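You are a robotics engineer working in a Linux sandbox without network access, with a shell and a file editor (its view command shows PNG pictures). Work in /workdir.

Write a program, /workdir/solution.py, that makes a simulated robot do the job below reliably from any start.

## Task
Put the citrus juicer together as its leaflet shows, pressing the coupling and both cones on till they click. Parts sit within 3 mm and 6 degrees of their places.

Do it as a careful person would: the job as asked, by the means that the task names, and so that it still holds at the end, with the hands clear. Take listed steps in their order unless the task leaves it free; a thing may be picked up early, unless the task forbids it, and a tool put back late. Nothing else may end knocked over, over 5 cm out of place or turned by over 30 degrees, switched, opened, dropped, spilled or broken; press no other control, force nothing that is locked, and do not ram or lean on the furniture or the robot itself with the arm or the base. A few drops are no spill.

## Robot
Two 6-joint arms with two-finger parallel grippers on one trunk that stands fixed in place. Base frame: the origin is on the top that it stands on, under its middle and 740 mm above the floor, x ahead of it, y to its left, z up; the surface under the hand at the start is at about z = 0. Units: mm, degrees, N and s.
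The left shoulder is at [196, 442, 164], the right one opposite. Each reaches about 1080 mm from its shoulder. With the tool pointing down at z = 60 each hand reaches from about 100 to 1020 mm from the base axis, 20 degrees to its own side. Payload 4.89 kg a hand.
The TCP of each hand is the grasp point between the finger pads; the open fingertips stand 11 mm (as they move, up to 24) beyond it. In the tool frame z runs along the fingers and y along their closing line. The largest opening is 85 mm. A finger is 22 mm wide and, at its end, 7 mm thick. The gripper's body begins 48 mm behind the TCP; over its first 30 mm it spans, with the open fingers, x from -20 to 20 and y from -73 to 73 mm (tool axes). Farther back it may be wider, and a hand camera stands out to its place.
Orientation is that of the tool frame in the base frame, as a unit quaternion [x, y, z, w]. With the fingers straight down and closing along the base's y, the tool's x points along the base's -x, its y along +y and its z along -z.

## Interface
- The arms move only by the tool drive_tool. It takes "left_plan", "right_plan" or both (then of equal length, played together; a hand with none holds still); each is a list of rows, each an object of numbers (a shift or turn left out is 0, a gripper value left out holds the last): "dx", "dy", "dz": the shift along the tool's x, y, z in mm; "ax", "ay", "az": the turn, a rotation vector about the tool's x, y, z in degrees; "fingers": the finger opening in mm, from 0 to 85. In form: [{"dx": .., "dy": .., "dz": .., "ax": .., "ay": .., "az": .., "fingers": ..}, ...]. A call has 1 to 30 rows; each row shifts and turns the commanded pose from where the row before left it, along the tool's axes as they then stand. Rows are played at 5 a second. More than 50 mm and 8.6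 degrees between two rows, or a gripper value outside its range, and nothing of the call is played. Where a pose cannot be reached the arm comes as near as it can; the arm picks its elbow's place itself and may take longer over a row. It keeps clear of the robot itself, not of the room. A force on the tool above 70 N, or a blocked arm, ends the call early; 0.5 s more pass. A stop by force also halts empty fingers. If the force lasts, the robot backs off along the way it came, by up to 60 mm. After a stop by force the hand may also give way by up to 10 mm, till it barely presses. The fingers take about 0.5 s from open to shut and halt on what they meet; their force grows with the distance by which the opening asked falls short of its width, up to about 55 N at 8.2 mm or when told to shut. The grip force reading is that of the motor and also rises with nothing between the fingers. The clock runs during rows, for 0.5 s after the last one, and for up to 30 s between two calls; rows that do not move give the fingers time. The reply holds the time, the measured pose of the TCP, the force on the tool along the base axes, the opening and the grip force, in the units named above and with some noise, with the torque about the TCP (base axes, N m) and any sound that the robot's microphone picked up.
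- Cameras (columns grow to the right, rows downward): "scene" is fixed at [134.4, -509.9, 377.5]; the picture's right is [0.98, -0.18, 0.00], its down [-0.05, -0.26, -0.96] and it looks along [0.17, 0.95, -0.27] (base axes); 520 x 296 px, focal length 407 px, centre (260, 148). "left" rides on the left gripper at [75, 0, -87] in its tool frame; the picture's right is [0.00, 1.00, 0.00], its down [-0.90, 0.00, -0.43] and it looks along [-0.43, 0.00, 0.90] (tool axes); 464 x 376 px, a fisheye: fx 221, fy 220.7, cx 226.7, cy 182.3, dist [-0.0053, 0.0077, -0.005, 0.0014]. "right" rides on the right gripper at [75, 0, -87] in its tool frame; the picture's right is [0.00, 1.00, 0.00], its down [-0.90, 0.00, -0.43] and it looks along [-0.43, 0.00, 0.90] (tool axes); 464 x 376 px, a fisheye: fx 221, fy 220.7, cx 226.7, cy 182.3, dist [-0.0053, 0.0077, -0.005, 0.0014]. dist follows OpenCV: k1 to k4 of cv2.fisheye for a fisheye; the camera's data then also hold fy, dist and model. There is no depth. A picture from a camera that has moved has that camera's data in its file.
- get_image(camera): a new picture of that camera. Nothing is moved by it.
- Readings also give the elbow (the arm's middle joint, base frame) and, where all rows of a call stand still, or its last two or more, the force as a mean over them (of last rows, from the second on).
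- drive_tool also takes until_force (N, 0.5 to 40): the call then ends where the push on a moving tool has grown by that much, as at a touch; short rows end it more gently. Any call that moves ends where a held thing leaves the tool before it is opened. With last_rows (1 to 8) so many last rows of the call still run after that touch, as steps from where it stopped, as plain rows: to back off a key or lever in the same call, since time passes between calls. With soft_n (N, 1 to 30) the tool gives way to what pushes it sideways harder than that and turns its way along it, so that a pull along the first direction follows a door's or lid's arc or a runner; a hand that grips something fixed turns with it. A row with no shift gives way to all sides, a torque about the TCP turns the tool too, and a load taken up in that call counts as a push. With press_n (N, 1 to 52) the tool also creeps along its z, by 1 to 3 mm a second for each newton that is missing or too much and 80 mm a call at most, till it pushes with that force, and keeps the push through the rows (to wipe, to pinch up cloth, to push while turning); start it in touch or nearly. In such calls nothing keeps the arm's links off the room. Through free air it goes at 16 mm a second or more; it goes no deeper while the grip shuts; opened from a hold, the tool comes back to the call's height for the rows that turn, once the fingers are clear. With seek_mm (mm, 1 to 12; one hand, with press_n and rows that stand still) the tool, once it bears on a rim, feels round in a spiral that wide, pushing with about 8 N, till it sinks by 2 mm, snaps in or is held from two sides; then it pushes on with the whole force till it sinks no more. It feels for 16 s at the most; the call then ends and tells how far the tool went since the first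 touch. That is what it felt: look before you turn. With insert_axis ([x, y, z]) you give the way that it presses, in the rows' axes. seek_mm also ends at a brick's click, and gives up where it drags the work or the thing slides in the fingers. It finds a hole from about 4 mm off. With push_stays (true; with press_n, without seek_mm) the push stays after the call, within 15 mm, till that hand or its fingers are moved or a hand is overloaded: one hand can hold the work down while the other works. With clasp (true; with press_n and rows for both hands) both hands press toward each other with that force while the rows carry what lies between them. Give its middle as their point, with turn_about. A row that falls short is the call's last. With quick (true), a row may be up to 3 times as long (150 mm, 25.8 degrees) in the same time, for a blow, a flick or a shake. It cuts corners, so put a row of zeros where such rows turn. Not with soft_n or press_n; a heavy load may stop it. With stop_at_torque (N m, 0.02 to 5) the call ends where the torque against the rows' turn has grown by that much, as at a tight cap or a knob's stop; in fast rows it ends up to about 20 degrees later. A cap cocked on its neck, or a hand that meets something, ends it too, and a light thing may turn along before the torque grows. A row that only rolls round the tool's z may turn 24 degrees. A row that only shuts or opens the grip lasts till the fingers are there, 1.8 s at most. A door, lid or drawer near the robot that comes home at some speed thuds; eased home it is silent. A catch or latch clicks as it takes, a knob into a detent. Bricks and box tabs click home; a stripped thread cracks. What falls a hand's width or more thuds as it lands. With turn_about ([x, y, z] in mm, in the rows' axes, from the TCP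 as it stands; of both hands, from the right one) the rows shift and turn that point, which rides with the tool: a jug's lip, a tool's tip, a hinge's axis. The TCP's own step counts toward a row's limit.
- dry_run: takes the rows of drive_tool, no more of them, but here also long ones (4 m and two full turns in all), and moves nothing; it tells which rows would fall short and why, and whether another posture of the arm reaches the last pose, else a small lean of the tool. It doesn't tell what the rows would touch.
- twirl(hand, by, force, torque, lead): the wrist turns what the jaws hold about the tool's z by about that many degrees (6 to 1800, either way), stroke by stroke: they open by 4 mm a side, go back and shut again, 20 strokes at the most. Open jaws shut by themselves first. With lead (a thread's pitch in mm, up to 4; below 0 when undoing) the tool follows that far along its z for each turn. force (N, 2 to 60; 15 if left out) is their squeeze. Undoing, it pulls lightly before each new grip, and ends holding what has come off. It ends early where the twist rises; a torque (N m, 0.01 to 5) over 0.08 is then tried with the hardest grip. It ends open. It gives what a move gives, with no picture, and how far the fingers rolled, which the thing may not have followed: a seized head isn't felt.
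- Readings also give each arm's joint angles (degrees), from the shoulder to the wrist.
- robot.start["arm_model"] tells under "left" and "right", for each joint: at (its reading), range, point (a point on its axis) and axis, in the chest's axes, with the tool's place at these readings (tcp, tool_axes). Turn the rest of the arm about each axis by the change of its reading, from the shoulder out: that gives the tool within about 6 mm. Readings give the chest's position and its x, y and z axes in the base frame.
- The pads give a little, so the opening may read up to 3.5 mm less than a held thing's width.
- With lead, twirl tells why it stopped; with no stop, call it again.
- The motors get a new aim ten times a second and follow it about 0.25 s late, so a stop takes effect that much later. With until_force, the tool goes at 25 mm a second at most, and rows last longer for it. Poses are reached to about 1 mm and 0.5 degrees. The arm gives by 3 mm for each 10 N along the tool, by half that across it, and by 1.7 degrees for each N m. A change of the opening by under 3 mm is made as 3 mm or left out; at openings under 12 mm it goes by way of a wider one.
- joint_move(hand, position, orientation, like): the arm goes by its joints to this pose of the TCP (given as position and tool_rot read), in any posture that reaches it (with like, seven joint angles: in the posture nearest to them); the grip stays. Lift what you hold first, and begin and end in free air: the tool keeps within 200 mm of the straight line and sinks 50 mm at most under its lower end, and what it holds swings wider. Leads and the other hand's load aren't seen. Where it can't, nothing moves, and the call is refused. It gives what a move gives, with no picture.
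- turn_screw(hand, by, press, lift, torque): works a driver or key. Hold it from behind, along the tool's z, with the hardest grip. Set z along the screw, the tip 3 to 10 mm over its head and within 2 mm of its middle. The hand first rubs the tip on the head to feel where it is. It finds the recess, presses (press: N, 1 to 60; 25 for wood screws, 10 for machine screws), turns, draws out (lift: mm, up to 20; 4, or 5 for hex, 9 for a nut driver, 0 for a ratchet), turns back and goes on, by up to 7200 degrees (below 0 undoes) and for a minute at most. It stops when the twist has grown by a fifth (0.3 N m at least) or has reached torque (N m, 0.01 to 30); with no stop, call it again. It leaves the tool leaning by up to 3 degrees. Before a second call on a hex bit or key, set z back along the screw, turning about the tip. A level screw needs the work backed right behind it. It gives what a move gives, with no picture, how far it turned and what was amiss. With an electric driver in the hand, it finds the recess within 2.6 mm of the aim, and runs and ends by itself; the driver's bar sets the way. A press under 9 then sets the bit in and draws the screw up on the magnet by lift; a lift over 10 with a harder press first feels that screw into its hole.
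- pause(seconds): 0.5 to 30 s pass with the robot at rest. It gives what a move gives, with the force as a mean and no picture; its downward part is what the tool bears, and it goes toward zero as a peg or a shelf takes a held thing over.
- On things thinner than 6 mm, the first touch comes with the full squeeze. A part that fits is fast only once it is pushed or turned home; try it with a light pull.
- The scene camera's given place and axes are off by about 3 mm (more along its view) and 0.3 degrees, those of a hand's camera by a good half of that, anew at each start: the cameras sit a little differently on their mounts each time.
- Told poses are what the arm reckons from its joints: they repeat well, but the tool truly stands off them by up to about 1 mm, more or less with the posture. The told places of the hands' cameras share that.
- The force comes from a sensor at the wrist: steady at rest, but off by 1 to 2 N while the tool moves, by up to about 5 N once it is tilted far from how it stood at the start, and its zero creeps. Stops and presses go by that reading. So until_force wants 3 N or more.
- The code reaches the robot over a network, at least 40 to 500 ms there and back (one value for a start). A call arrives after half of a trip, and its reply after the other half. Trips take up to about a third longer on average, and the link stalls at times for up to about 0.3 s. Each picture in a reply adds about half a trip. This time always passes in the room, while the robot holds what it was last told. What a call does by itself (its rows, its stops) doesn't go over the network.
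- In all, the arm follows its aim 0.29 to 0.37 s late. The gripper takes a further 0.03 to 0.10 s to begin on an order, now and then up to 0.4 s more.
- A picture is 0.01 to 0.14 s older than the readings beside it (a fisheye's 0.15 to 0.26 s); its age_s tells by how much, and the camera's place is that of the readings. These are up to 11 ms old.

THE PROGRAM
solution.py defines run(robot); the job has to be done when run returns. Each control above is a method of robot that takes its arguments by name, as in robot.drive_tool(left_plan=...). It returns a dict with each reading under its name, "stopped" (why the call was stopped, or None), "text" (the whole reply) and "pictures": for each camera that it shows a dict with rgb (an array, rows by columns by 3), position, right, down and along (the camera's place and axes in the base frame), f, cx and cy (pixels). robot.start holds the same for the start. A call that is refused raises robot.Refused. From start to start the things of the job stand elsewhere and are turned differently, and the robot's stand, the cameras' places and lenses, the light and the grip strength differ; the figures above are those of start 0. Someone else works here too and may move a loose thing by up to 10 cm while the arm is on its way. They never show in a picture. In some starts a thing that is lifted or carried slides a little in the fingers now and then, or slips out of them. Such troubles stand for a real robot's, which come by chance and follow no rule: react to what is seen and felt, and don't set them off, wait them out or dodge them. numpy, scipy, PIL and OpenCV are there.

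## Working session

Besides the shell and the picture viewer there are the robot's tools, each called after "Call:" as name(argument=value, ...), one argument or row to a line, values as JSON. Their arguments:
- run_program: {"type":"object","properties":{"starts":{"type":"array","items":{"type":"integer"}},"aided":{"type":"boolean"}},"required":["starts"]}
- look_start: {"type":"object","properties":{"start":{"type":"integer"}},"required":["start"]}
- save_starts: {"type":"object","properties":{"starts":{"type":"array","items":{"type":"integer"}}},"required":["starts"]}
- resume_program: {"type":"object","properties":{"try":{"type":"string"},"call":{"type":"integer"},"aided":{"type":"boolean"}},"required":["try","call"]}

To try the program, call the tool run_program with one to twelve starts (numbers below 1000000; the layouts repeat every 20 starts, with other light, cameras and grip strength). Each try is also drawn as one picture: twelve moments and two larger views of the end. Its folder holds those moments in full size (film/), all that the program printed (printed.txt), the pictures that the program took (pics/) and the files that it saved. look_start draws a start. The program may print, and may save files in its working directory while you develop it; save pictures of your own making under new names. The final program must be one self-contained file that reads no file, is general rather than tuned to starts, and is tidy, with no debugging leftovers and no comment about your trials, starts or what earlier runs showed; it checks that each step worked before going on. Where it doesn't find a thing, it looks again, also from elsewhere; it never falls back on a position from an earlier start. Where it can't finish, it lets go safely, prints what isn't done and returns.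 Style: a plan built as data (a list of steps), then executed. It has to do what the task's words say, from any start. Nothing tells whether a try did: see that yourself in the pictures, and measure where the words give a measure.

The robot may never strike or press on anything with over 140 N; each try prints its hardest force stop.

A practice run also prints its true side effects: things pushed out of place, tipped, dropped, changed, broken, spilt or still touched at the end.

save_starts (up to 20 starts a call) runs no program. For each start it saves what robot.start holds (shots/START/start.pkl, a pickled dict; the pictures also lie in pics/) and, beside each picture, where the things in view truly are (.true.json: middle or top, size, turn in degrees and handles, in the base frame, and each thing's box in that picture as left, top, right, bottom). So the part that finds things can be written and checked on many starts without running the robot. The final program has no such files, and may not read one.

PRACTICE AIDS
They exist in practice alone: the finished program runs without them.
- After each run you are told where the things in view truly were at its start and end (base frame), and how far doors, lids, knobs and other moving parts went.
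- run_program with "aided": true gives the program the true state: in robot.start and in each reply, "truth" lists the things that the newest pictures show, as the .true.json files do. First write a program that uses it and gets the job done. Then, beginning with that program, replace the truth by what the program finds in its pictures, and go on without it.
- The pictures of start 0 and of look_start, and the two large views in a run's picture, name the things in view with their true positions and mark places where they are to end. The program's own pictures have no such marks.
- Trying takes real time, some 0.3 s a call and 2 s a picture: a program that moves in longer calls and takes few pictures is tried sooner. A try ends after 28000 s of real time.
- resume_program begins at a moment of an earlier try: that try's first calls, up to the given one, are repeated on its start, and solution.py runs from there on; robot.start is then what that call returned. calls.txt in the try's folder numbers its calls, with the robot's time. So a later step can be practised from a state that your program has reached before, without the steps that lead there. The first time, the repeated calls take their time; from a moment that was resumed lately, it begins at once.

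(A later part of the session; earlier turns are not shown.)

```bash
cd /workdir && cat mk.sh && wc -l dev/{kin,motion,parts,plan,see,eyes,job}.py && cat dev/job.py
```

```text
#!/bin/bash
cd /workdir; CORE="dev/kin.py dev/motion.py dev/parts.py dev/plan.py dev/see.py dev/eyes.py dev/job.py"
if [ "$1" = final ]; then cat $CORE > solution.py; else cat $CORE dev/truth.py dev/aid.py ${1:-dev/exp.py} > solution.py; fi
python3 -c "import ast;ast.parse(open('solution.py').read())"; wc -l solution.py
  175 dev/kin.py
  264 dev/motion.py
  137 dev/parts.py
  129 dev/plan.py
  252 dev/see.py
  234 dev/eyes.py
  327 dev/job.py
 1518 total


class Held(NamedTuple):
    hand: str
    part: Part
    grasp: Grasps


class Job(Eyes):
    def __init__(self, robot):
        super().__init__(robot)
        self.lost, self.corrected = set(), set()
        self.clicks_before = 0

    def approach(self, part):
        """Brings a hand over the part until the plan and what the camera sees there agree."""
        for _ in range(6):
            if part in KEYS:
                self.orient(KEYS[part][0])
            self.orient(part)
            carry, planned = self.choose(part), self.where[part]
            tool = compose(planned, carry.grasp.tools)
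            self.reach(carry.hand, raised(tool, 45, 45), carry.grasp.opening, [tool])
            self.locate(carry.hand, part)
            still_fits = self.worth(carry.hand, part, self.where[part], carry.grasp.only(None))[0] > -np.inf
            if still_fits and part in self.oriented and max(apart(planned, self.where[part])) < 10:
                return carry
        raise Trouble(f"the {part.name} keeps moving")

    def pick(self, part):
        hand, grasp, goal, to_seat = self.approach(part)
        self.line(hand, raised(compose(self.where[part], grasp.tools), 45), fingers=grasp.opening)
        if not self.track(self.stand_in(part), self.look(hand)):
            raise Trouble(f"the {part.name} has moved")
        pose = self.where[part]
        tool = compose(pose, grasp.tools)
        self.line(hand, raised(tool, 36))
        self.feel(hand, tool, 4)
        miss = (self.pose(hand)[0] - tool[0]) @ tool[1]
        if np.linalg.norm(miss) < 3:
            self.grip(hand, 0)
        if abs(self.gap(hand) - grasp.width) > 3.5:
            self.grip(hand, grasp.opening)
            self.shift(hand, 80, 20)
            self.forget_turn(part)
            self.locate(hand, part)
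            if part is SPINDLE and apart(pose, self.where[part])[0] < 3:
                self.search(part, pose[0])
            raise Trouble(f"the fingers didn't get hold of the {part.name}")
        grasp = grasp._replace(tools=compose(grasp.tools, (miss * [1, 0, 1], np.eye(3))))
        balls = balls_of(part)
        self.loads[hand] = np.column_stack([(balls[:, :3] - grasp.tools[0]) @ grasp.tools[1], balls[:, 3]])
        self.held = Held(hand, part, grasp)
        del self.room.posts[part]
        self.shift(hand, 32, 8)
        self.shift(hand, 78, 26)
        self.check_hold()
        return goal, to_seat

    def holds(self):
        return self.gap(self.held.hand) > self.held.grasp.width - 4

    def check_hold(self):
        if not self.holds():
            raise Trouble(f"the {self.held.part.name} slipped out of the fingers")

    def let_go(self, pose):
        hand, part, grasp = self.held
        self.grip(hand, grasp.width + 8)
        self.loads[hand], self.held = (), None
        self.note(part, pose)
        self.clues.pop(part, None)
        self.shift(hand, 45, 12)

    def set_down(self, rest):
        hand, part, grasp = self.held
        tool = compose(rest, grasp.tools)
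        self.reach(hand, raised(tool, 110), then=[tool])
        self.line(hand, raised(tool, 25), 25)
        self.feel(hand, raised(tool, -4), 2)
        self.check_hold()
        self.let_go(rest)

    def put_back(self):
        """Empties the hand: sets its part down on a free place, or notes where it fell."""
        hand, part, grasp = self.held
        self.grip(hand, 0)
        pose = compose(self.pose(hand), inverse(grasp.tools))
        if not self.holds():
            self.loads[hand], self.held = (), None
            self.where[part] = pose
            self.lost.add(part)
            self.grip(hand, grasp.width + 8)
            return self.shift(hand, 50, 12)
        if self.room.from_things(pose[0][None, None], 0)[0] < 0:
            self.shift(hand, 90, 10)
        rests = [rest for spot in self.spots(part, self.where[part][0])[:60] for rest in self.resting_poses(part, spot)]
        if part is COUPLING:
            rests += [standing(*middle_of(part, rest)[:2], yaw_of(rest)) for rest in rests]
        if part is SPINDLE:
            holder = self.where[HOLDER]
            rests = [standing(*holder[0][:2], yaw_of(holder) + yaw, HOLDER_FLOOR) for yaw in range(0, 360, 60)] + rests
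        for rest in rests:
            if self.worth(hand, part, rest, grasp.only(None))[0] > -np.inf:
                return self.set_down(rest)
        raise Trouble(f"there is no place to put the {part.name} down")

    def retrieve(self, part):
        """Finds a part that has fallen: in the seat or the holder under it, or else on the bench."""
        fell = self.where[part][0]
        self.forget_turn(part)
        if part is SPINDLE and np.linalg.norm((fell - self.where[HOLDER][0])[:2]) < 5:
            return self.take_note(HOLDER, self.where[HOLDER])
        if np.linalg.norm((fell - self.where[BASE][0])[:2]) < (5 if part is SPINDLE else 30):
            self.note(part, standing(*self.where[BASE][0][:2], yaw_of(self.where[part]), part.seat))
            if part is SPINDLE or self.sight(part):
                return
        self.search(part, fell)

    def push(self, hand, limit, zero, depth):
        """Presses down in short steps, giving way to the side, until something clicks or the force reaches the limit."""
        clicks, lowest = self.clicks, self.pose(hand)[0][2] - depth
        for _ in range(int(limit / 3 + depth)):
            force = self.force(hand) - zero
            if self.clicks > clicks or force[2] > limit or self.pose(hand)[0][2] < lowest:
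                break
            position, axes = self.aims[hand]
            if self.follow(hand, [(position + np.append(0.1 * force[:2], -min(limit / 4, 1.5)), axes)]):
                break
        self.follow(hand, straight(self.aims[hand], raised(self.pose(hand), 0.2), 5))

    def sink(self, tool, zero):
        """Lowers the held part until it bears on something; returns how far it is short of its seat."""
        hand, part, _ = self.held
        short = self.lower(tool)
        if short > 1.5:
            self.push(hand, min(part.bears, 10), zero, short + 1)
        if part is SPINDLE and self.pose(hand)[0][2] - tool[0][2] > part.entered:
            self.wiggle()
            self.lower(tool)
        return self.pose(hand)[0][2] - tool[0][2]

    def lower(self, tool):
        hand, part, _ = self.held
        position, axes = self.aims[hand]
        self.feel(hand, (np.append(position[:2], tool[0][2] - 4), axes), min(part.bears / 4, 2.5))
        self.check_hold()
        return self.pose(hand)[0][2] - tool[0][2]

    def wiggle(self):
        """Turns the spindle to and fro under a light push until its hexagon drops in."""
        hand, _, grasp = self.held
        start = self.pose(hand)
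        spindle = compose(raised(start, -2), inverse(grasp.tools))
        for angle in (5, 10, 0, -5, -10, -16, -22, -28, -34, -20, -6, 8, 16, 22, 28, 34, 17, 0):
            pose = compose((spindle[0], rz(angle) @ spindle[1]), grasp.tools)
            if self.slack(hand, self.arms[hand].joints(*pose), self.gap(hand), skip=self.fitted)[0] > -3:
                self.line(hand, pose)
            if self.pose(hand)[0][2] < start[0][2] - 1.2:
                break

    def tap_about(self, tool, zero):
        """Taps the held part down at places ever farther from the aim until it goes in."""
        hand, part, _ = self.held
        rim = self.pose(hand)[0][2]
        for count in range(1, 45):
            rim = max(rim, self.pose(hand)[0][2])
            above = max(rim, tool[0][2] + part.entry - part.seat) + 2
            spot = tool[0] + 0.5 * math.sqrt(count) * rz(137.5 * count)[:, 0]
            stops = [(self.aims[hand][0], above)] * 2 + [(spot, above)] * 2 + [(spot, rim + 0.5)] + [(spot, rim - 1.3)] * 2
            self.follow(hand, [(np.append(place[:2], height), tool[1]) for place, height in stops])
            self.check_hold()
            if self.pose(hand)[0][2] < rim - 0.7 and self.sink(tool, zero) < part.entered:
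                break
        return self.pose(hand)[0][2] - tool[0][2]

    def insert(self, seat):
        """Puts the held part into its seat."""
        hand, part, grasp = self.held
        host = BASKET if BASKET in self.fitted else BASE
        if not self.sight(host, [hand], seat[1] @ grasp.tools[1]):
            self.search(host, self.where[host][0])
        if np.linalg.norm((self.where[host][0] - seat[0])[:2]) > 10:
            raise Trouble("the juicer has moved")
        seat = np.append(self.where[host][0][:2], part.seat), seat[1]
        tool = compose(seat, grasp.tools)
        clear = max(done.seat + done.height for done in self.fitted) + 14 - part.seat
        self.reach(hand, raised(tool, max(clear, 70)), then=[tool])
        self.line(hand, raised(tool, clear), 25)
        self.settle(hand)
        self.check_hold()
        zero = self.force(hand)
        self.line(hand, raised(tool, clear - 2))
        self.feel(hand, raised(tool, part.entry - part.seat + 4), 4)
        short = self.sink(tool, zero)
        if short > part.entered:
            short = self.tap_about(tool, zero)
        if part.click_at and self.clicks == self.clicks_before and short < part.entered:
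            self.push(hand, part.bears, zero, short + 6)
        if not -3.5 < short < (part.entered if part.click_at else min(part.entered, 4)):
            self.line(hand, raised(self.pose(hand), clear + 20 - short), 10)
            raise Trouble(f"the {part.name} didn't go in")
        self.let_go((seat[0], compose(self.pose(hand), inverse(grasp.tools))[1] if part is SPINDLE else seat[1]))

    def press_home(self, part):
        """Presses on the part's top with the fingertips until it clicks."""
        gap, height = part.click_at
        presses = upright_grasps((0, 0, height), range(0, 360, 15), part.leans, gap, False)
        tools = compose(self.where[part], presses.tools)
        worth = {hand: self.room_for(hand, tools, gap, [part, *self.fitted]) - presses.prices - self.detour(hand, tools)
                 - np.linalg.norm(self.pose(hand)[0] - self.where[part][0]) / 30 for hand in HANDS}
        hand = max(HANDS, key=lambda hand: worth[hand].max())
        tool = pick_out(tools, worth[hand].argmax())
        self.reach(hand, raised(tool, 45), gap, [tool])
        self.settle(hand)
        zero, clicks = self.force(hand), self.clicks
        self.line(hand, raised(tool, 18))
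        self.feel(hand, raised(tool, -4), 2.5)
        self.push(hand, 55, zero, 12)
        self.grip(hand, gap + 10)
        self.shift(hand, 45)
        if self.clicks == clicks:
            raise Trouble(f"the {part.name} didn't click")

    def check_seat(self, part):
        """Looks whether the part sits in the juicer; one that is a little off is set once more."""
        seat = self.where[part]
        view = self.sight(self.stand_in(part))
        if view is None:
            self.lost.add(part)
        if view is None or abs(self.where[part][0][2] - part.seat) > 1:
            raise Trouble(f"the {part.name} isn't in its seat")
        if not part.click_at and part not in self.corrected:
            distance, angle = apart(seat, self.where[part])
            if distance > 3.5 or angle > 4.5:
                self.corrected.add(part)
                raise Trouble(f"the {part.name} sits askew")

    def persist(self, attempt, part):
        """Repeats an attempt till it reports success; after a mishap the hand is emptied and the part found again."""
        for _ in range(12):
            try:
                if self.held:
                    self.put_back()
                if part in self.lost:
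                    self.retrieve(part)
                    self.lost.remove(part)
                if attempt(part):
                    self.dead_ends = {hand: [] for hand in HANDS}
                    return
            except Trouble as trouble:
                print(f"Trying again: {trouble}.")
        raise Trouble(f"all tries with the {part.name} have failed")

    def try_to_bring(self, part):
        if self.ahead(part).picks(part):
            return True
        self.set_down(self.pick(part)[0])
        return False

    def try_to_fit(self, part):
        def clicked():
            return part.click_at and self.clicks > self.clicks_before and abs(self.where[part][0][2] - part.seat) < 1

        if not clicked():
            goal, to_seat = self.pick(part)
            if not to_seat:
                self.set_down(goal)
                return False
            self.clicks_before = self.clicks
            self.insert(goal)
        if part.click_at and not clicked():
            self.press_home(part)
        self.check_seat(part)
        return True

    def gather(self):
        """Moves the parts that the growing juicer would cut off from the arms."""
        self.orient(BASE)
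        for part in ORDER[ORDER.index(PITCHER):]:
            self.persist(self.try_to_bring, part)

    def fit(self, part):
        self.clicks_before = self.clicks
        self.persist(self.try_to_fit, part)
        self.fitted.append(part)
        if part is COUPLING:
            self.forget_turn(part)

    def stand_clear(self):
        if self.held:
            self.put_back()
        for hand in HANDS:
            if self.pose(hand)[0][2] < 260:
                self.travel(hand, raised(self.pose(hand), 260 - self.pose(hand)[0][2]))


PLAN = [
    ("find the parts", Job.survey),
    ("bring the parts within reach", Job.gather),
    ("press the drive coupling onto the motor base", Job.fit, COUPLING),
    ("put the drive spindle into the coupling", Job.fit, SPINDLE),
    ("set the juice pitcher on the base", Job.fit, PITCHER),
    ("hang the pulp basket into the pitcher", Job.fit, BASKET),
    ("lay the pulp control ring into the basket", Job.fit, RING),
    ("press the lime cone onto the spindle", Job.fit, LIME),
    ("press the lemon cone onto the lime cone", Job.fit, LEMON),
    ("put the dust cover on", Job.fit, COVER),
]


def run(robot):
    job = Job(robot)
    left = list(PLAN)
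    try:
        while left:
            _, step, *arguments = left[0]
            step(job, *arguments)
            left.pop(0)
    except (Trouble, robot.Refused) as trouble:
        print(f"Stopped: {trouble}.")
    try:
        job.stand_clear()
    except (Trouble, robot.Refused) as trouble:
        print(f"The hands aren't clear: {trouble}.")
    for words, *_ in left:
        print(f"Not done: {words}.")
```

```bash
cd /workdir && cat dev/parts.py dev/eyes.py
```

```text
@dataclass(frozen=True)
class Part:
    name: str
    posts: tuple            # (offset along its x, radius, height) of the cylinders that enclose it
    seat: float = 0.0       # height of its foot in the finished juicer
    entry: float = 0.0      # height of its foot where it first meets the parts below
    entered: float = 0.0    # how far short of its seat it is at the most, once it has found its way in
    width: float = 0.0      # across the place where it is gripped
    grip_at: float = 0.0    # height of the fingers' lowest corner on it
    leans: tuple = (0,)     # how far the tool may lean on it
    bears: float = 9.0      # the push that it takes without shifting in the fingers
    click_at: tuple = ()    # finger opening and height at which it is pressed home

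    @property
    def radius(self):
        return max(abs(offset) + radius for offset, radius, _ in self.posts)

    @property
    def height(self):
        return max(height for *_, height in self.posts)


BASE = Part("motor base", ((0, 58, 68), (0, 4, 74)))
HOLDER = Part("spindle holder", ((-10, 29, 18), (10, 29, 18)))
COUPLING = Part("drive coupling", ((0, 11, 30),), 62, 74, 10, 22, 8, (0, 15, 30, 45), 45, (8, 30))
SPINDLE = Part("drive spindle", ((0, 6.5, 54),), 76, 92, 9, 13, 22, (0, 10, 20, 30, 40, 50))
PITCHER = Part("juice pitcher", ((0, 58, 60), (76, 14, 56), (-62, 9, 60)), 62, 92, 20, 30, 22, (0, 8, 16, 24))
BASKET = Part("pulp basket", ((0, 63, 26),), 106, 116, 6.5, 22, 2.8, (0, 6, 12, 18))
RING = Part("pulp control ring", ((0, 45, 3), (38, 10, 23)), 109, 114, 3.2, 6, 15, (0, 10, 20, 30, 40), 3.5)
LIME = Part("lime cone", ((0, 22, 18), (0, 15, 34)), 116, 130, 10, 36, 3, (0, 10, 20, 30, 38, 45), 20, (12, 31))
LEMON = Part("lemon cone", ((0, 28, 26), (0, 20, 46)), 119, 135, 11, 56, 3, (0, 10, 20, 30, 38, 45), 20, (16, 42))
COVER = Part("dust cover", ((0, 58, 32), (0, 45, 48), (0, 11, 64)), 124, 132, 5, 21, 52, (0, 10, 20, 30, 40))

ORDER = (BASE, COUPLING, SPINDLE, PITCHER, BASKET, RING, LIME, LEMON, COVER)
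# The part whose turn a part takes on in the juicer, and the turn after which it sits the same.
KEYS = {SPINDLE: (COUPLING, 60), PITCHER: (BASE, 360), RING: (PITCHER, 360)}
FINGER_HALF = 11.0
HOLDER_FLOOR = 4.0


def standing(x, y, yaw=0.0, height=0.0):
    return np.array([x, y, height], float), rz(yaw)


def lying(part, x, y, yaw):
    """A part on its side, with its middle at x, y and its top facing yaw."""
    axes = rz(yaw) @ np.array([[0.0, 0, 1], [0, -1, 0], [1, 0, 0]])
    return np.array([x, y, part.radius]) - part.height / 2 * axes[:, 2], axes


def end_for_end(part):
    return part.height * UP, np.diag([1.0, -1.0, -1.0])


def is_lying(pose):
    return abs(pose[1][2, 2]) < 0.5


def yaw_of(pose):
    return heading_of(pose[1][:, 2 if is_lying(pose) else 0])


def middle_of(part, pose):
    return pose[0] + part.height / 2 * pose[1][:, 2]


def posts_of(part, pose):
    if is_lying(pose):
        return [(*(pose[0] + share * part.height * pose[1][:, 2])[:2], part.radius + 3, 2 * part.radius) for share in (0.2, 0.5, 0.8)]
    foot = middle_of(part, pose)[2] - part.height / 2
    return [(*(pose[0] + offset * pose[1][:, 0])[:2], radius, foot + height) for offset, radius, height in part.posts]


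def balls_of(part):
    balls = []
    for offset, radius, height in part.posts:
        size = min(radius, max(height / 2, 14))
        for level in np.linspace(min(size, height / 2), max(height - size, height / 2), 1 + (height > 2.2 * size)):
            balls += [(*point, 1.15 * size) for point in circle(radius - size, level, 10 if radius > size else 1) + [offset, 0, 0]]
    return np.array(balls)


def tool_on(point, azimuth, lean, gap):
    """The tool pose whose finger ends straddle the upright through point and come down to its height."""
    axes = rz(azimuth) @ ry(lean) @ DOWN
    inset = FINGER_HALF * max(0.0, 1 - abs(lean) / 45)
    on_pad = [-np.sign(lean) * (FINGER_HALF - inset), 0, tip_reach(gap)]
    return point + UP * inset * math.sin(math.radians(abs(lean))) - axes @ on_pad, axes


class Grasps(NamedTuple):
    tools: tuple            # tool poses in the part's frame
    prices: np.ndarray
    width: float
    seats: bool             # whether the part can be fitted in this grasp, or only be moved

    @property
    def opening(self):
        return self.width + 14

    def only(self, index):
        return self._replace(tools=pick_out(self.tools, index), prices=self.prices[index])


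def upright_grasps(point, azimuths, leans, width, seats):
    choices = [(azimuth, lean) for lean in sorted({*leans, *np.negative(leans)}) for azimuth in azimuths]
    return Grasps(stacked([tool_on(np.array(point, float), azimuth, lean, width) for azimuth, lean in choices]),
                  np.array([12 * abs(lean) / max(leans) + (lean < 0) for _, lean in choices]), width, seats)


def side_grasps(part, tilts, seats):
    """Grasps round a lying part; tilted toward its top, they let the hand stand it up."""
    tools = []
    for tilt in tilts:
        depth = (part.radius - 1 - FINGER_HALF * abs(math.sin(math.radians(tilt)))) / math.cos(math.radians(tilt))
        for flip in (0, 180):
            axes = ry(90 - tilt) @ DOWN @ rz(flip)
            tools.append(((16 if part is COUPLING else 25) * UP - axes[:, 2] * (tip_reach(part.width) - depth), axes))
    return Grasps(stacked(tools), np.abs(np.repeat(tilts, 2) - tilts[0]) / 3, part.width, seats)


def grasps_of(part, pose):
    if is_lying(pose):
        ends = upright_grasps((0, 0, 2), (90, 270), (0, 10, 20, 30, 40, 48), part.height, False)
        return [side_grasps(part, (45, 38, 52, 31, 59), True), side_grasps(part, (0, 15, -15, 30, -30, 45, -45), False),
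                ends._replace(tools=compose(inverse(lying(part, 0, 0, 0)), ends.tools), prices=ends.prices + 5)]
    if part is RING:
        return [upright_grasps((38, 0, 15), (90, 270), part.leans, part.width, True),
                upright_grasps((38, 0, 7), (90, 270), part.leans, part.width, False),
                upright_grasps((38, 0, 7), (0, 180), part.leans, 20, False)]
    azimuths = range(15, 360, 30) if part is SPINDLE else range(0, 360, 15)
    around = upright_grasps((0, 0, part.grip_at), azimuths, part.leans, part.width, True)
    if pose[1][2, 2] < 0:
        return [around._replace(tools=compose(end_for_end(part), around.tools), seats=False)]
    return [around]


STATIONS = (("right", -280), ("right", -100), *(("left", y) for y in (80, 250, 420, 590, 760, 880)))


def body_of(part, pose):
    return placed(pose, np.vstack([body for body, _ in LOOKS[part].outlines]))


def refine(part, views, pose, shift, swing):
    """The part's pose on its level that fits the views best, and its match."""
    spans = np.column_stack([shift * pose[1][:2], np.zeros((2, 3))])
    if part is HOLDER or is_lying(pose):
        spans = np.vstack([spans, [0, 0, 0, *(swing * pose[1][2])]])
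    return fit(views, LOOKS[part].outlines, pose, spans, part.height / 2 * UP)


def guesses(part, x, y, level):
    if part is SPINDLE:
        return [lying(part, x, y, yaw) for yaw in range(0, 360, 60)]
    if part is COUPLING:
        return [standing(x, y), *(lying(part, x, y, yaw) for yaw in (0, 60, 120))]
    return [standing(x, y, yaw, level) for yaw in ((0, 60, 120) if part is HOLDER else (0,))]


class Eyes(Planner):
    def __init__(self, robot):
        super().__init__(robot)
        self.held = None
        self.latest, self.mounts = {}, {}
        self.clues = {}
        self.oriented = set()

    def calibrate(self, hand, picture, tool):
        """Finds where the camera truly sits on the gripper from how the open fingers show in its picture."""
        told = (picture["position"] - tool[0]) @ tool[1]
        pads, score = fit([View(picture, tool, told)], PADS, tool, np.eye(3, 6) * 7)
        self.mounts[hand] = told - (score > 0.45) * (pads[0] - tool[0]) @ tool[1]

    def viewfinder(self, hand):
        """The hand's latest view, less what its fingers and its load hide."""
        view = View(*self.latest[hand], self.mounts[hand])
        for body in finger_bodies(self.gap(hand)):
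            view.hide(placed(view.tool, body))
        if self.held and self.held.hand == hand and self.held.part is not PITCHER:
            pose = compose(view.tool, inverse(self.held.grasp.tools))
            view.hide(1.06 * (body_of(self.held.part, pose) - pose[0]) + pose[0])
        return view

    def look(self, hand):
        self.settle(hand)
        self.latest[hand] = self.listen(self.robot.get_image(camera=hand))["pictures"][hand], self.pose(hand)
        if hand not in self.mounts:
            self.calibrate(hand, *self.latest[hand])
        view = self.viewfinder(hand)
        centres, radii = joined([*self.shape(hand)[:5], *self.shape(self.other(hand)), (MAST[None, :, :3], MAST[:, 3])])
        view.hide_balls(centres[0], radii)
        return view

    def vantages(self, hand, points, toward, distances, axes, count=3000):
        """Tool poses from which the hand's camera sees the points from about that side, each with a price."""
        middle, ways = points.mean(axis=0), unit(toward + self.random.normal(0, 0.3, (count, 3)))
        distance = self.random.uniform(*distances, count)
        if axes is None:
            spin, lean = self.random.uniform((0, -45), (360, 45), (count, 2)).T
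            axes = turn(spin[:, None] * UP) @ turn(lean[:, None] * [0, 1, 0]) @ DOWN
        axes = np.broadcast_to(axes, (count, 3, 3))
        tools = middle + distance[:, None] * ways - axes @ self.mounts[hand], axes
        view = self.viewfinder(hand)
        in_view = placed(view.tool, (points[::len(points) // 24 + 1] - tools[0][:, None]) @ axes)
        aside = np.linalg.norm(view.project(in_view.mean(axis=1)) - view.centre, axis=-1)
        shown = view.sees(in_view).mean(axis=-1)
        joints = self.arms[hand].joints(*tools)
        prices = (30 * (1 - shown) + aside / 60 + distance / 25 + np.degrees(np.arccos(np.minimum(ways @ toward, 1))) / 4
                  + np.abs(joints - self.joints(hand)) @ [1, 1, 1, 0.5, 0.5, 0.3] / 50)
        fair = np.flatnonzero((shown > 0.6) & np.isfinite(prices) & self.open_to(hand, joints))
        sightlines = middle + np.linspace(25, 150, 12)[:, None] * ways[fair, None]
        clear, height = self.margins(hand, joints[fair], self.gap(hand), self.loads[hand], partner=False)
        open_view = self.room.from_things(sightlines, 0, self.room.things_at(middle)) > 0
        fair = fair[(clear > 8) & (height > HEADROOM - 20) & open_view]
        return [(prices[i], hand, pick_out(tools, i)) for i in fair]

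    def inspect(self, points, toward, distances, hands=HANDS, axes=None):
        """A view of the points from about that side, or None where no hand gets there."""
        options = [option for hand in hands if hand in self.mounts for option in self.vantages(hand, points, unit(toward), distances, axes)]
        for _, hand, tool in sorted(options, key=lambda option: option[0])[:4]:
            if self.travel(hand, tool):
                return self.look(hand)
        return None

    def survey(self):
        """Looks along the bench for the wall, the leaflet and the parts."""
        for hand in HANDS:
            self.line(hand, (np.maximum(self.pose(hand)[0], [-np.inf, -np.inf, 340]), DOWN), fingers=85)
        self.room.wall = max(self.room.wall, self.pose("left")[0][1] + 130)
        views = []
        for hand, y in STATIONS:
            station = np.array([370.0, y, 330]), ry(12) @ DOWN
            if self.slack(hand, self.arms[hand].joints(*station), 85, partner=False)[0] >= 0 and self.travel(hand, station):
                views.append(self.look(hand))
                edge, score = bench_edge(views)
                self.room.wall = edge + 10 if score > 0.3 else max(self.room.wall, y + 330)
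        front, middle, score = leaflet_place(views, self.room.wall - 10)
        if score < 0.5:
            raise Trouble("the leaflet isn't to be seen")
        self.room.leaflet, self.room.right_end = (front, middle), self.room.wall - 960
        for part in [part for part in LOOKS if part is not SPINDLE and not self.find(part, views)]:
            self.search(part, np.array([350, middle, 0]))

    def take_note(self, part, pose):
        """Notes a measured pose; what stands in or on the part goes with it."""
        if part in self.fitted and part in self.where and np.linalg.norm(pose[0] - self.where[part][0]) > 6:
            for other in self.fitted:
                if other is not part:
                    self.note(other, (np.append(pose[0][:2], other.seat), self.where[other][1]))
                self.forget_turn(other)
        self.note(part, pose)
        if part is HOLDER:
            self.note(SPINDLE, raised(pose, HOLDER_FLOOR))

    def forget_turn(self, part):
        self.oriented.discard(part)
        self.clues.pop(part, None)

    def track(self, part, view):
        """Measures the part near its noted place; tells whether it is there."""
        pose, score = refine(part, [view], self.where[part], 8, 12)
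        if score > LOOKS[part].enough:
            if unit(view.camera[0] - raised(pose, part.height)[0])[2] > 0.6:
                self.take_note(part, pose)
            self.weigh(part, [view], pose[0])
        return score > LOOKS[part].enough

    def find(self, part, views):
        """Seeks the part all over the views; tells whether it was found."""
        level = part.seat if part in self.fitted else 0.0
        xs, ys = np.arange(40, 625, CELL), np.arange(self.room.wall - 945, self.room.wall - 20, CELL)
        others = self.fitted if part in self.fitted else (part, SPINDLE)
        found = []
        for x, y, strength in sightings(views, LOOKS[part].spot, xs, ys, level, 6):
            place = np.array([[x, y, level + 1]])
            near = sorted((view for view in views if view.sees(place)[0]), key=lambda view: np.linalg.norm(view.camera[0] - place))[:3]
            free = min(self.room.from_things(place[None], -4, others)[0], self.room.from_fixtures(place[None], part.radius - 25)[0],
                       *(math.dist(arm.root[:2], (x, y)) - 110 for arm in self.arms.values()))
            if near and strength > 0.35 and free > 0:
                fits = [refine(part, near, guess, 8, 35) for guess in guesses(part, x, y, level)]
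                found += [(score + 0.2 * strength, pose, near) for pose, score in fits if score > LOOKS[part].enough]
        if found:
            _, pose, near = max(found, key=lambda entry: entry[0])
            self.forget_turn(part)
            self.take_note(part, pose)
            self.weigh(part, near, pose[0])
        return bool(found)

    def search(self, part, near):
        """Looks for a part that has gone astray, from near where it was lost outward."""
        places = box((230, 430), np.arange(self.room.wall - 150, self.room.right_end + 50, -170), [0])
        for place in [near * [1, 1, 0], *sorted(places, key=lambda place: np.linalg.norm(place - near))]:
            view = self.inspect(place + circle(80, 0), UP, (250, 340))
            if view and self.find(part, [view]):
                return
        raise Trouble(f"the {part.name} isn't to be seen")

    def stand_in(self, part):
        """The bright spindle hardly shows when it stands, so it is measured by what it stands in."""
        if part is not SPINDLE or is_lying(self.where[part]):
            return part
        return HOLDER if self.where[part][0][2] < HOLDER.height else BASE

    def sight(self, part, hands=HANDS, axes=None):
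        """Measures the part from above its noted place; returns the view that showed it."""
        for _ in range(3):
            view = self.inspect(body_of(part, self.where[part]), UP, (170, 290), hands, axes)
            if view and (self.track(part, view) or self.find(part, [view])):
                return view
        return None

    def locate(self, hand, part):
        """Measures the part from where the hand stands; where it isn't to be seen, it is sought."""
        part = self.stand_in(part)
        view = self.look(hand)
        if not self.track(part, view) and not self.find(part, [view]):
            self.search(part, self.where[part][0])

    def weigh(self, part, views, position):
        """Adds what the views show of the part's turn to the earlier clues."""
        if not LOOKS[part].marks or part is BASE and part in self.oriented:
            return
        news = sum(lettering(view, position) if part is BASE else bearings(view, LOOKS[part].marks, position) for view in views)
        total, count = self.clues[part] = news + 0.7 * self.clues.get(part, 0)
        score = total / (count + 20)
        best = score.argmax()
        rivals = score[np.abs(wrap(YAWS - YAWS[best])) > (70 if part is BASE else 14)]
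        sure = score[best] - rivals.max(initial=0) > 0.08 and count[best] > 30
        if sure or part not in self.oriented:
            self.note(part, (self.where[part][0], rz(YAWS[best])))
        if sure:
            self.oriented.add(part)

    def orient(self, part):
        """Looks at the part from more sides till it is known how it is turned."""
        tried = np.zeros(len(YAWS))
        for attempt in range(7):
            if part in self.oriented:
                break
            if part is COUPLING:
                self.read_coupling(attempt)
            elif LOOKS[part].marks:
                total, count = self.clues.get(part, np.zeros((2, len(YAWS))))
                hope = (total - 0.15 * count) / (count + 20) - tried
                pose = self.where[part][0], rz(YAWS[(hope + ndimage.uniform_filter1d(hope, 45, mode="wrap") / 10).argmax()])
                tried += 0.1 * (np.abs(wrap(YAWS - yaw_of(pose))) < 30)
                view = self.inspect(placed(pose, LOOKS[part].marks[0][0]), pose[1] @ LOOKS[part].facing, (170, 280))
                if view and not self.track(part, view) and not self.sight(part):
                    self.search(part, pose[0])
        self.oriented.add(part)

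    def read_coupling(self, attempt):
        """Looks into an end of the coupling to tell the hexagon socket from the round bore."""
        pose = self.where[COUPLING]
        if pose[1][2, 2] < -0.5 or is_lying(pose) and attempt % 2:
            pose = compose(pose, end_for_end(COUPLING))
        view = self.inspect(placed(pose, circle(12, 30)), pose[1][:, 2] + 0.6 * UP, (135, 210))
        if view is None:
            return
        seen, score = fit([view], LOOKS[COUPLING].outlines, pose, np.eye(2, 6) * 5)
        (socket, wide), (_, narrow) = (fit([view], hole, seen, np.eye(2, 6) * 1.5) for hole in (SOCKET, BORE))
        if score < 0.4:
            if not self.sight(COUPLING):
                self.search(COUPLING, pose[0])
        elif abs(wide - narrow) > 0.08:
            pose = pose if is_lying(pose) else (pose[0], pose[1] @ rz(socket_turn(view, socket)))
            self.note(COUPLING, pose if wide > narrow or COUPLING in self.fitted else compose(pose, end_for_end(COUPLING)))
            self.oriented.add(COUPLING)
```

```bash
cd /workdir && cat dev/kin.py dev/motion.py
```

```text
import copy
import math
from dataclasses import dataclass
from typing import NamedTuple

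import cv2
import numpy as np
from scipy import ndimage
from scipy.sparse.csgraph import shortest_path
from scipy.spatial.transform import Rotation

UP = np.array([0.0, 0.0, 1.0])
DOWN = np.diag([-1.0, 1.0, -1.0])
HANDS = ("left", "right")


def turn(vector):
    return Rotation.from_rotvec(vector, degrees=True).as_matrix()


def turn_of(matrix):
    return Rotation.from_matrix(matrix).as_rotvec(degrees=True)


def rz(angle):
    return turn([0.0, 0.0, angle])


def ry(angle):
    return turn([0.0, angle, 0.0])


def unit(vector):
    return vector / np.maximum(np.linalg.norm(vector, axis=-1, keepdims=True), 1e-9)


def wrap(angle, period=360.0):
    return (angle + period / 2) % period - period / 2


def apply(axes, vector):
    return (axes @ np.asarray(vector, float)[..., None])[..., 0]


def compose(outer, inner):
    return outer[0] + apply(outer[1], inner[0]), outer[1] @ inner[1]


def inverse(pose):
    return -pose[1].T @ pose[0], pose[1].T


def stacked(poses):
    return np.array([pose[0] for pose in poses]), np.array([pose[1] for pose in poses])


def pick_out(poses, index):
    return poses[0][index], poses[1][index]


def raised(pose, height, back=0.0):
    return pose[0] + height * UP - back * pose[1][..., 2], pose[1]


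def heading_of(vector):
    return math.degrees(math.atan2(vector[1], vector[0]))


def circle(radius, height, count=72):
    angle = np.linspace(0, 2 * np.pi, count, endpoint=False)
    return np.stack([radius * np.cos(angle), radius * np.sin(angle), np.full(count, float(height))], axis=-1)


def box(*sides):
    return np.stack(np.meshgrid(*sides, indexing="ij"), axis=-1).reshape(-1, len(sides)).astype(float)


def lathe(*profile):
    return np.vstack([circle(radius, height, 48) for radius, height in profile])


def tip_reach(gap):
    return float(np.interp(gap, [0, 20, 40, 60, 85], [24.0, 24.0, 22.7, 18.9, 11.0]))


def hand_balls(gap):
    tip, half = tip_reach(gap), gap / 2
    balls = [(0, 0, -135, 42), (0, 0, -105, 40), (82, 0, -98, 26), (52, 0, -112, 16)]
    for s in (-1, 1):
        balls += [(0, s * 18, -74, 27), (0, s * (46 + 0.12 * gap), -68, 19), (0, s * (33 + 0.25 * gap), tip - 68, 17),
                  (0, s * (half + 14), tip - 48, 16), (0, s * (half + 5), tip - 28, 12),
                  (6, s * (half + 3.5), tip - 7, 6), (-6, s * (half + 3.5), tip - 7, 6)]
    return np.array(balls, float)


class Arm:
    LATERAL, SHOULDER_OUT, ELBOW_OUT, UPPER, FORE, WRIST, TOOL = 134.0, 138.0, 7.0, 425.0, 392.0, 100.0, 242.0

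    def __init__(self, hand, start):
        model = start["arm_model"][hand]
        self.side = 1.0 if hand == "left" else -1.0
        self.root = np.array(start["chest position"]) + model["point"][0]
        self.limits = np.delete(np.array(model["range"]), 2, axis=0)

    def frames(self, joints):
        q = np.radians(np.atleast_2d(joints))[:, :, None]
        heading = -self.side * q[:, 0]
        ahead = np.hstack([np.cos(heading), np.sin(heading), 0 * heading])
        inward = self.side * np.cross(ahead, UP)
        elbow = self.root + self.UPPER * (np.sin(q[:, 1]) * ahead + np.cos(q[:, 1]) * UP)
        fore = q[:, 1] + q[:, 2]
        wrist = elbow + self.FORE * (np.sin(fore) * ahead + np.cos(fore) * UP)
        pitch = fore - q[:, 3]
        out = np.cos(pitch) * ahead - np.sin(pitch) * UP
        z = -(np.cos(pitch) * UP + np.sin(pitch) * ahead) * np.sin(q[:, 4]) + inward * np.cos(q[:, 4])
        x = -out * np.cos(q[:, 5]) + self.side * np.cross(z, out) * np.sin(q[:, 5])
        centre = wrist + self.LATERAL * inward + self.WRIST * out
        return inward, elbow, wrist, out, centre, np.stack([x, np.cross(z, x), z], axis=-1)

    def pose(self, joints):
        *_, centre, axes = self.frames(joints)
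        return centre + self.TOOL * axes[..., 2], axes

    def joints(self, position, axes):
        axes = np.reshape(axes, (-1, 3, 3))
        z = axes[..., 2]
        centre = np.reshape(position, (-1, 3)) - self.TOOL * z - self.root
        with np.errstate(invalid="ignore"):
            heading = np.arctan2(centre[:, 1], centre[:, 0]) + self.side * np.arcsin(self.LATERAL / np.hypot(*centre[:, :2].T))
            ahead = np.stack([np.cos(heading), np.sin(heading), 0 * heading], axis=-1)
            inward = self.side * np.cross(ahead, UP)
            out = unit(self.side * np.cross(inward, z))
            wrist = centre - self.WRIST * out
            far, high = (wrist * ahead).sum(-1), wrist[:, 2]
            bend = np.arccos((far ** 2 + high ** 2 - self.UPPER ** 2 - self.FORE ** 2) / (2 * self.UPPER * self.FORE))
            lift = np.arctan2(far, high) - np.arctan2(self.FORE * np.sin(bend), self.UPPER + self.FORE * np.cos(bend))
            pitch = np.arctan2(-out[:, 2], (out * ahead).sum(-1))
            x = axes[..., 0]
            roll = np.arctan2(self.side * (x * np.cross(z, out)).sum(-1), -(x * out).sum(-1))
            q = np.degrees(np.stack([-self.side * heading, lift, bend, lift + bend - pitch,
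                                     np.arccos((z * inward).sum(-1)), roll], axis=-1))
        return q

    def links(self, joints):
        inward, elbow, wrist, out, centre, axes = self.frames(joints)
        root = self.root + 0 * inward
        z = axes[..., 2]
        return [(root - 140 * UP, root + 20 * UP, 62, 4),
                (root + 60 * inward, root + 158 * inward, 60, 3),
                (root + 138 * inward + 0.15 * (elbow - root), root + 138 * inward + 0.9 * (elbow - root), 52, 7),
                (elbow + 20 * inward, elbow + 147 * inward, 58, 4),
                (elbow + 7 * inward + 0.15 * (wrist - elbow), wrist + 7 * inward, 41, 9),
                (wrist - 13 * inward, wrist + 127 * inward, 42, 5),
                (centre - 110 * out, centre + 10 * out, 42, 4),
                (centre - 20 * z, centre + 80 * z, 42, 4)]

    def balls(self, joints, gap, load=()):
        groups = []
        for a, b, radius, count in self.links(joints):
            points = a[:, None] + np.linspace(0, 1, count)[:, None] * (b - a)[:, None]
            groups.append((points, np.full(count, float(radius))))
        position, axes = self.pose(joints)
        local = np.vstack([hand_balls(gap), np.reshape(load, (-1, 4))])
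        groups.append((position[:, None] + local[:, :3] @ axes.transpose(0, 2, 1), local[:, 3]))
        return groups


def between(first, second):
    (p, r), (q, s) = first, second
    square = (p ** 2).sum(-1)[:, :, None] + (q ** 2).sum(-1)[:, None, :] - 2 * p @ q.transpose(0, 2, 1)
    return (np.sqrt(np.maximum(square, 0)) - r[:, None] - s).min(axis=(1, 2))


def joined(groups):
    return np.concatenate([g[0] for g in groups], axis=1), np.concatenate([g[1] for g in groups])


class Trouble(Exception):
    pass


MAST = np.vstack([np.linspace([12, 0, 110, 22], [-160, 0, 780, 22], 24),
                  [[-145, 0, 900, 85], [0, 0, 40, 45], [50, 0, 100, 32], [-40, 0, 100, 32]]])
HEADROOM = 100.0


class Room:
    def __init__(self):
        self.posts = {}
        self.wall = 560.0
        self.leaflet = None
        self.right_end = None

    def from_fixtures(self, points, radii):
        x, y, z = np.moveaxis(points, -1, 0)
        gaps = [self.wall - 10 - y]
        if self.leaflet is None:
            gaps.append(np.maximum(450 - x, z - 280))
        else:
            front, middle = self.leaflet
            slope = (front - x) * 0.885 + z * 0.466
            gaps.append(np.maximum.reduce([slope, z - 268, np.abs(y - middle) - 213]) - 12)
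            gaps.append(np.maximum.reduce([slope, z - 268, y - self.right_end + 40]) - 12)
            gaps.append(np.maximum(z - 25, y - self.right_end))
            gaps.append(np.maximum(z - 115, y - self.right_end + 60))
            gaps.append(front + 190 - x)
        return (np.minimum.reduce(gaps) - radii).min(axis=1)

    def things_at(self, point):
        return [thing for thing, posts in self.posts.items() if any(math.dist(post[:2], point[:2]) < post[2] + 4 for post in posts)]

    def from_things(self, points, radii, skip=()):
        x, y, z = np.moveaxis(points, -1, 0)
        gaps = np.full(x.shape, np.inf)
        for px, py, radius, height in [post for thing, posts in self.posts.items() if thing not in skip for post in posts]:
            side, top = np.hypot(x - px, y - py) - radius, z - height
            gaps = np.minimum(gaps, np.where((side > 0) & (top > 0), np.hypot(side, top), np.maximum(side, top)) - 4)
        return (gaps - radii).min(axis=1)


def rows_through(poses):
    rows = []
    for (p, axes), (q, next_axes) in zip(poses, poses[1:]):
        values = [*(axes.T @ (q - p)), *turn_of(axes.T @ next_axes)]
        rows.append(dict(zip(("dx", "dy", "dz", "ax", "ay", "az"), map(float, values))))
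    return rows


def blend(start, end, share):
    return start[0] + share * (end[0] - start[0]), turn(share * turn_of(end[1] @ start[1].T)) @ start[1]


def apart(first, second):
    return np.linalg.norm(first[0] - second[0]), np.linalg.norm(turn_of(first[1] @ second[1].T))


def straight(start, end, step):
    distance, angle = apart(start, end)
    count = max(1, math.ceil(distance / step), math.ceil(angle / 7.8))
    return [blend(start, end, (i + 1) / count) for i in range(count)]


class Body:
    def __init__(self, robot):
        self.robot = robot
        self.state = robot.start
        self.arms = {hand: Arm(hand, robot.start) for hand in HANDS}
        self.room = Room()
        self.loads = {hand: () for hand in HANDS}
        self.aims = {hand: self.pose(hand) for hand in HANDS}
        self.cutoffs = {hand: -np.inf for hand in HANDS}
        self.dead_ends = {hand: [] for hand in HANDS}
        self.clicks = 0
        self.random = np.random.default_rng(0)

    def other(self, hand):
        return HANDS[1 - HANDS.index(hand)]

    def pose(self, hand):
        return np.array(self.state[hand + "_position"]), Rotation.from_quat(self.state[hand + "_tool_rot"]).as_matrix()

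    def joints(self, hand):
        return np.delete(self.state[hand + "_joint angles"], 2)

    def gap(self, hand):
        return self.state[hand + "_finger_gap"]

    def shape(self, hand):
        return self.arms[hand].balls(self.joints(hand), self.gap(hand), self.loads[hand])

    def margins(self, hand, joints, gap, load=(), skip=(), partner=True):
        """For each posture, its least clearance from things and from the robot itself, and its height over the bench."""
        arm = self.arms[hand]
        joints = np.atleast_2d(joints)
        result = np.full((2, len(joints)), -999.0)
        with np.errstate(invalid="ignore"):
            valid = ((joints > arm.limits[:, 0] + 4) & (joints < arm.limits[:, 1] - 3)).all(axis=1)
            valid &= (joints[:, 2] > 14) & (np.abs(joints[:, 4] - 90) < 62)
        if not valid.any():
            return result
        groups = arm.balls(joints[valid], gap, load)
        moving, wrist, tool = joined(groups[1:]), joined(groups[5:]), groups[8]
        beside = self.shape(self.other(hand))
        result[0, valid] = np.minimum.reduce([
            between(joined(groups[:3]), wrist) - 34,
            between(joined(groups[4:6]), (tool[0][:, 2:], tool[1][2:])) - 25,
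            between(moving, (MAST[None, :, :3], MAST[:, 3])) - 12,
            between(moving, joined(beside if partner else beside[:1])) - 40,
            self.room.from_fixtures(*joined(groups[2:])),
            self.room.from_things(*moving, skip)])
        result[1, valid] = (wrist[0][..., 2] - wrist[1])[:, wrist[1] > 8].min(axis=1)
        return result

    def slack(self, *posture, **options):
        return self.margins(*posture, **options).min(axis=0)

    def force(self, hand):
        return np.array(self.state[hand + "_force"])

    def listen(self, reply):
        self.clicks += any(word in str(reply.get("heard", "")) for word in ("snap", "click"))
        return reply

    def drive(self, hand, rows, **options):
        for first in range(0, len(rows), 30):
            self.state = self.listen(self.robot.drive_tool(**{hand + "_plan": rows[first:first + 30]}, **options))
            if self.state["stopped"]:
                self.aims[hand] = self.pose(hand)
                break
        return self.state["stopped"]

    def follow(self, hand, poses, fingers=None, **options):
        """Drives through the poses. Rows count from the commanded pose, which is kept track of here."""
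        rows = rows_through([self.aims[hand], *poses])
        if fingers is not None:
            rows[0]["fingers"] = float(fingers)
        self.aims[hand] = poses[-1]
        return self.drive(hand, rows, **options)

    def line(self, hand, pose, step=40.0, fingers=None):
        if self.follow(hand, straight(self.aims[hand], pose, step), fingers):
            raise Trouble(f"the {hand} arm was stopped on its way")

    def shift(self, hand, height, step=40.0):
        self.line(hand, raised(self.aims[hand], height), step)

    def feel(self, hand, pose, step):
        """Moves toward the pose until something is touched; tells whether it was."""
        return bool(self.follow(hand, straight(self.aims[hand], pose, step), until_force=3.5))

    def settle(self, hand):
        """Lets a free hand come to rest, so that further moves count from where it truly is."""
        self.state = self.listen(self.robot.pause(seconds=0.5))
        self.aims[hand] = self.pose(hand)

    def grip(self, hand, gap):
        self.drive(hand, [{"fingers": float(gap)}, {}, {}])

    def route(self, hand, start, goal, gap, load=()):
        arm = self.arms[hand]

        def margins(joints):
            return self.margins(hand, joints, gap, load) - [[0], [HEADROOM]]

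        def free(a, b):
            along = np.linspace(0, 1, int(np.abs(b - a).max() / 2.5) + 3)
            least = np.minimum(ends[:, :1] * (a is start) * (1 - along), ends[:, 1:] * (b is goal) * along) - 1
            return (margins(a + along[:, None] * (b - a)) >= least).all()

        ends = np.minimum(margins([start, goal]), 0)
        if free(start, goal):
            return [start, goal]
        nodes = [start, goal]
        for spread in (8, 18, 35):
            share = self.random.uniform(0, 1, (60, 1)).round(1).clip(0, 1)
            share[:15], share[15:30] = 0, 1
            position, axes = arm.pose(start + share * (goal - start))
            position = position + self.random.normal(0, 3 * spread, (60, 3)) + UP * self.random.uniform(20, 220, (60, 1))
            vias = arm.joints(position, axes)
            vias[:, 5] = (start + share * (goal - start))[:, 5] + self.random.normal(0, spread, 60)
            nodes += list(vias[margins(vias).min(axis=0) > 5][:30])
            table = np.array(nodes)
            cost = np.linalg.norm((table[:, None] - table) * [1, 1, 1, 0.6, 0.6, 0.3], axis=-1) + 10
            known = set()
            for _ in range(150):
                before = shortest_path(cost, indices=0, return_predecessors=True)[1]
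                if before[1] < 0:
                    break
                chain = [1]
                while chain[0] != 0:
                    chain.insert(0, before[chain[0]])
                for i, j in zip(chain, chain[1:]):
                    if (i, j) not in known and not free(nodes[i], nodes[j]):
                        cost[i, j] = cost[j, i] = np.inf
                        break
                    known.add((i, j))
                else:
                    return [nodes[i] for i in chain]
        return None

    def sweep(self, hand, route, step=44.0, angle=7.5):
        fine = np.vstack([np.linspace(a, b, int(np.abs(b - a).max() / 0.3) + 2) for a, b in zip(route, route[1:])])
        position, axes = self.arms[hand].pose(fine)
        swing = np.degrees(Rotation.from_matrix(axes[1:] @ axes[:-1].transpose(0, 2, 1)).magnitude())
        effort = np.maximum(np.linalg.norm(np.diff(position, axis=0), axis=1) / step, swing / angle)
        effort = np.concatenate([[0], np.cumsum(effort)])
        picks = np.searchsorted(effort, np.linspace(0, effort[-1], math.ceil(effort[-1] * 1.08) + 2)).clip(0, len(fine) - 1)
        return list(zip(position[picks], axes[picks]))

    def in_reach(self, hand, poses, gap):
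        if len(poses) > 31:
            poses = [poses[i] for i in np.linspace(0, len(poses) - 1, 31).round().astype(int)]
        rows = rows_through([self.pose(hand)] + poses[1:])
        rows[0]["fingers"] = float(np.clip(gap, 0, 85))
        return "fall short" not in self.listen(self.robot.dry_run(**{hand + "_plan": rows}))["text"]

    def travel_to(self, hand, goal, fingers=None):
        gap = max(self.gap(hand), fingers or 0)
        for _ in range(3):
            route = self.route(hand, self.joints(hand), goal, gap, self.loads[hand])
            if route is None:
                break
            poses = self.sweep(hand, route)
            if not self.in_reach(hand, poses, gap):
                continue
            stopped = self.follow(hand, straight(self.aims[hand], poses[1], 46) + poses[2:], fingers)
            if stopped or apart(self.pose(hand), poses[-1])[0] > 4:
                self.settle(hand)
            if stopped or apart(self.pose(hand), poses[-1])[0] > 15:
                raise Trouble(f"the {hand} arm was stopped on its way")
            return True
        return False

    def make_room(self, hand, joints, gap, load=()):
        idle = self.other(hand)
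        worker = joined(self.arms[hand].balls(joints, gap, load)[1:])
        rests = np.array([[heading, lift, 55 - lift, 55, 90, 0] for heading in range(-60, 91, 15) for lift in (-12, 0)], float)
        rests = rests[(self.slack(idle, rests, 85) > 5) & (rests[:, 0] > self.cutoffs[idle])]
        shapes = joined(self.arms[idle].balls(rests, 85))
        room = np.array([between(worker, (points[None], shapes[1])).min() for points in shapes[0]])
        wanted = np.clip(room.max(initial=0) - 15, 42, 110)
        if between(worker, joined(self.shape(idle))).min() > wanted and self.joints(idle)[0] > self.cutoffs[idle]:
            return True
        order = np.argsort(-np.minimum(room, 200) + 0.1 * np.abs(rests[:, 0]))
        return any(self.travel_to(idle, rests[i]) for i in order[:4] if room[i] > 40)

    def travel(self, hand, pose, fingers=None, then=()):
        """Takes the hand to the pose, with the other arm out of the way of that one and of those that follow."""
        gap = max(self.gap(hand), fingers or 0)
        joints = self.arms[hand].joints(*stacked([pose, *then]))
        if self.make_room(hand, joints, gap, self.loads[hand]) and self.travel_to(hand, joints[0], fingers):
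            return True
        way = np.vstack([np.linspace(self.joints(hand), joints[0], 8)[1:], joints])
        return self.make_room(hand, way, gap, self.loads[hand]) and self.travel_to(hand, joints[0], fingers)

    def reach(self, hand, pose, fingers=None, then=()):
        if not self.travel(hand, pose, fingers, then):
            self.dead_ends[hand].append(self.arms[hand].joints(*pose))
            raise Trouble(f"the {hand} arm finds no way")
```

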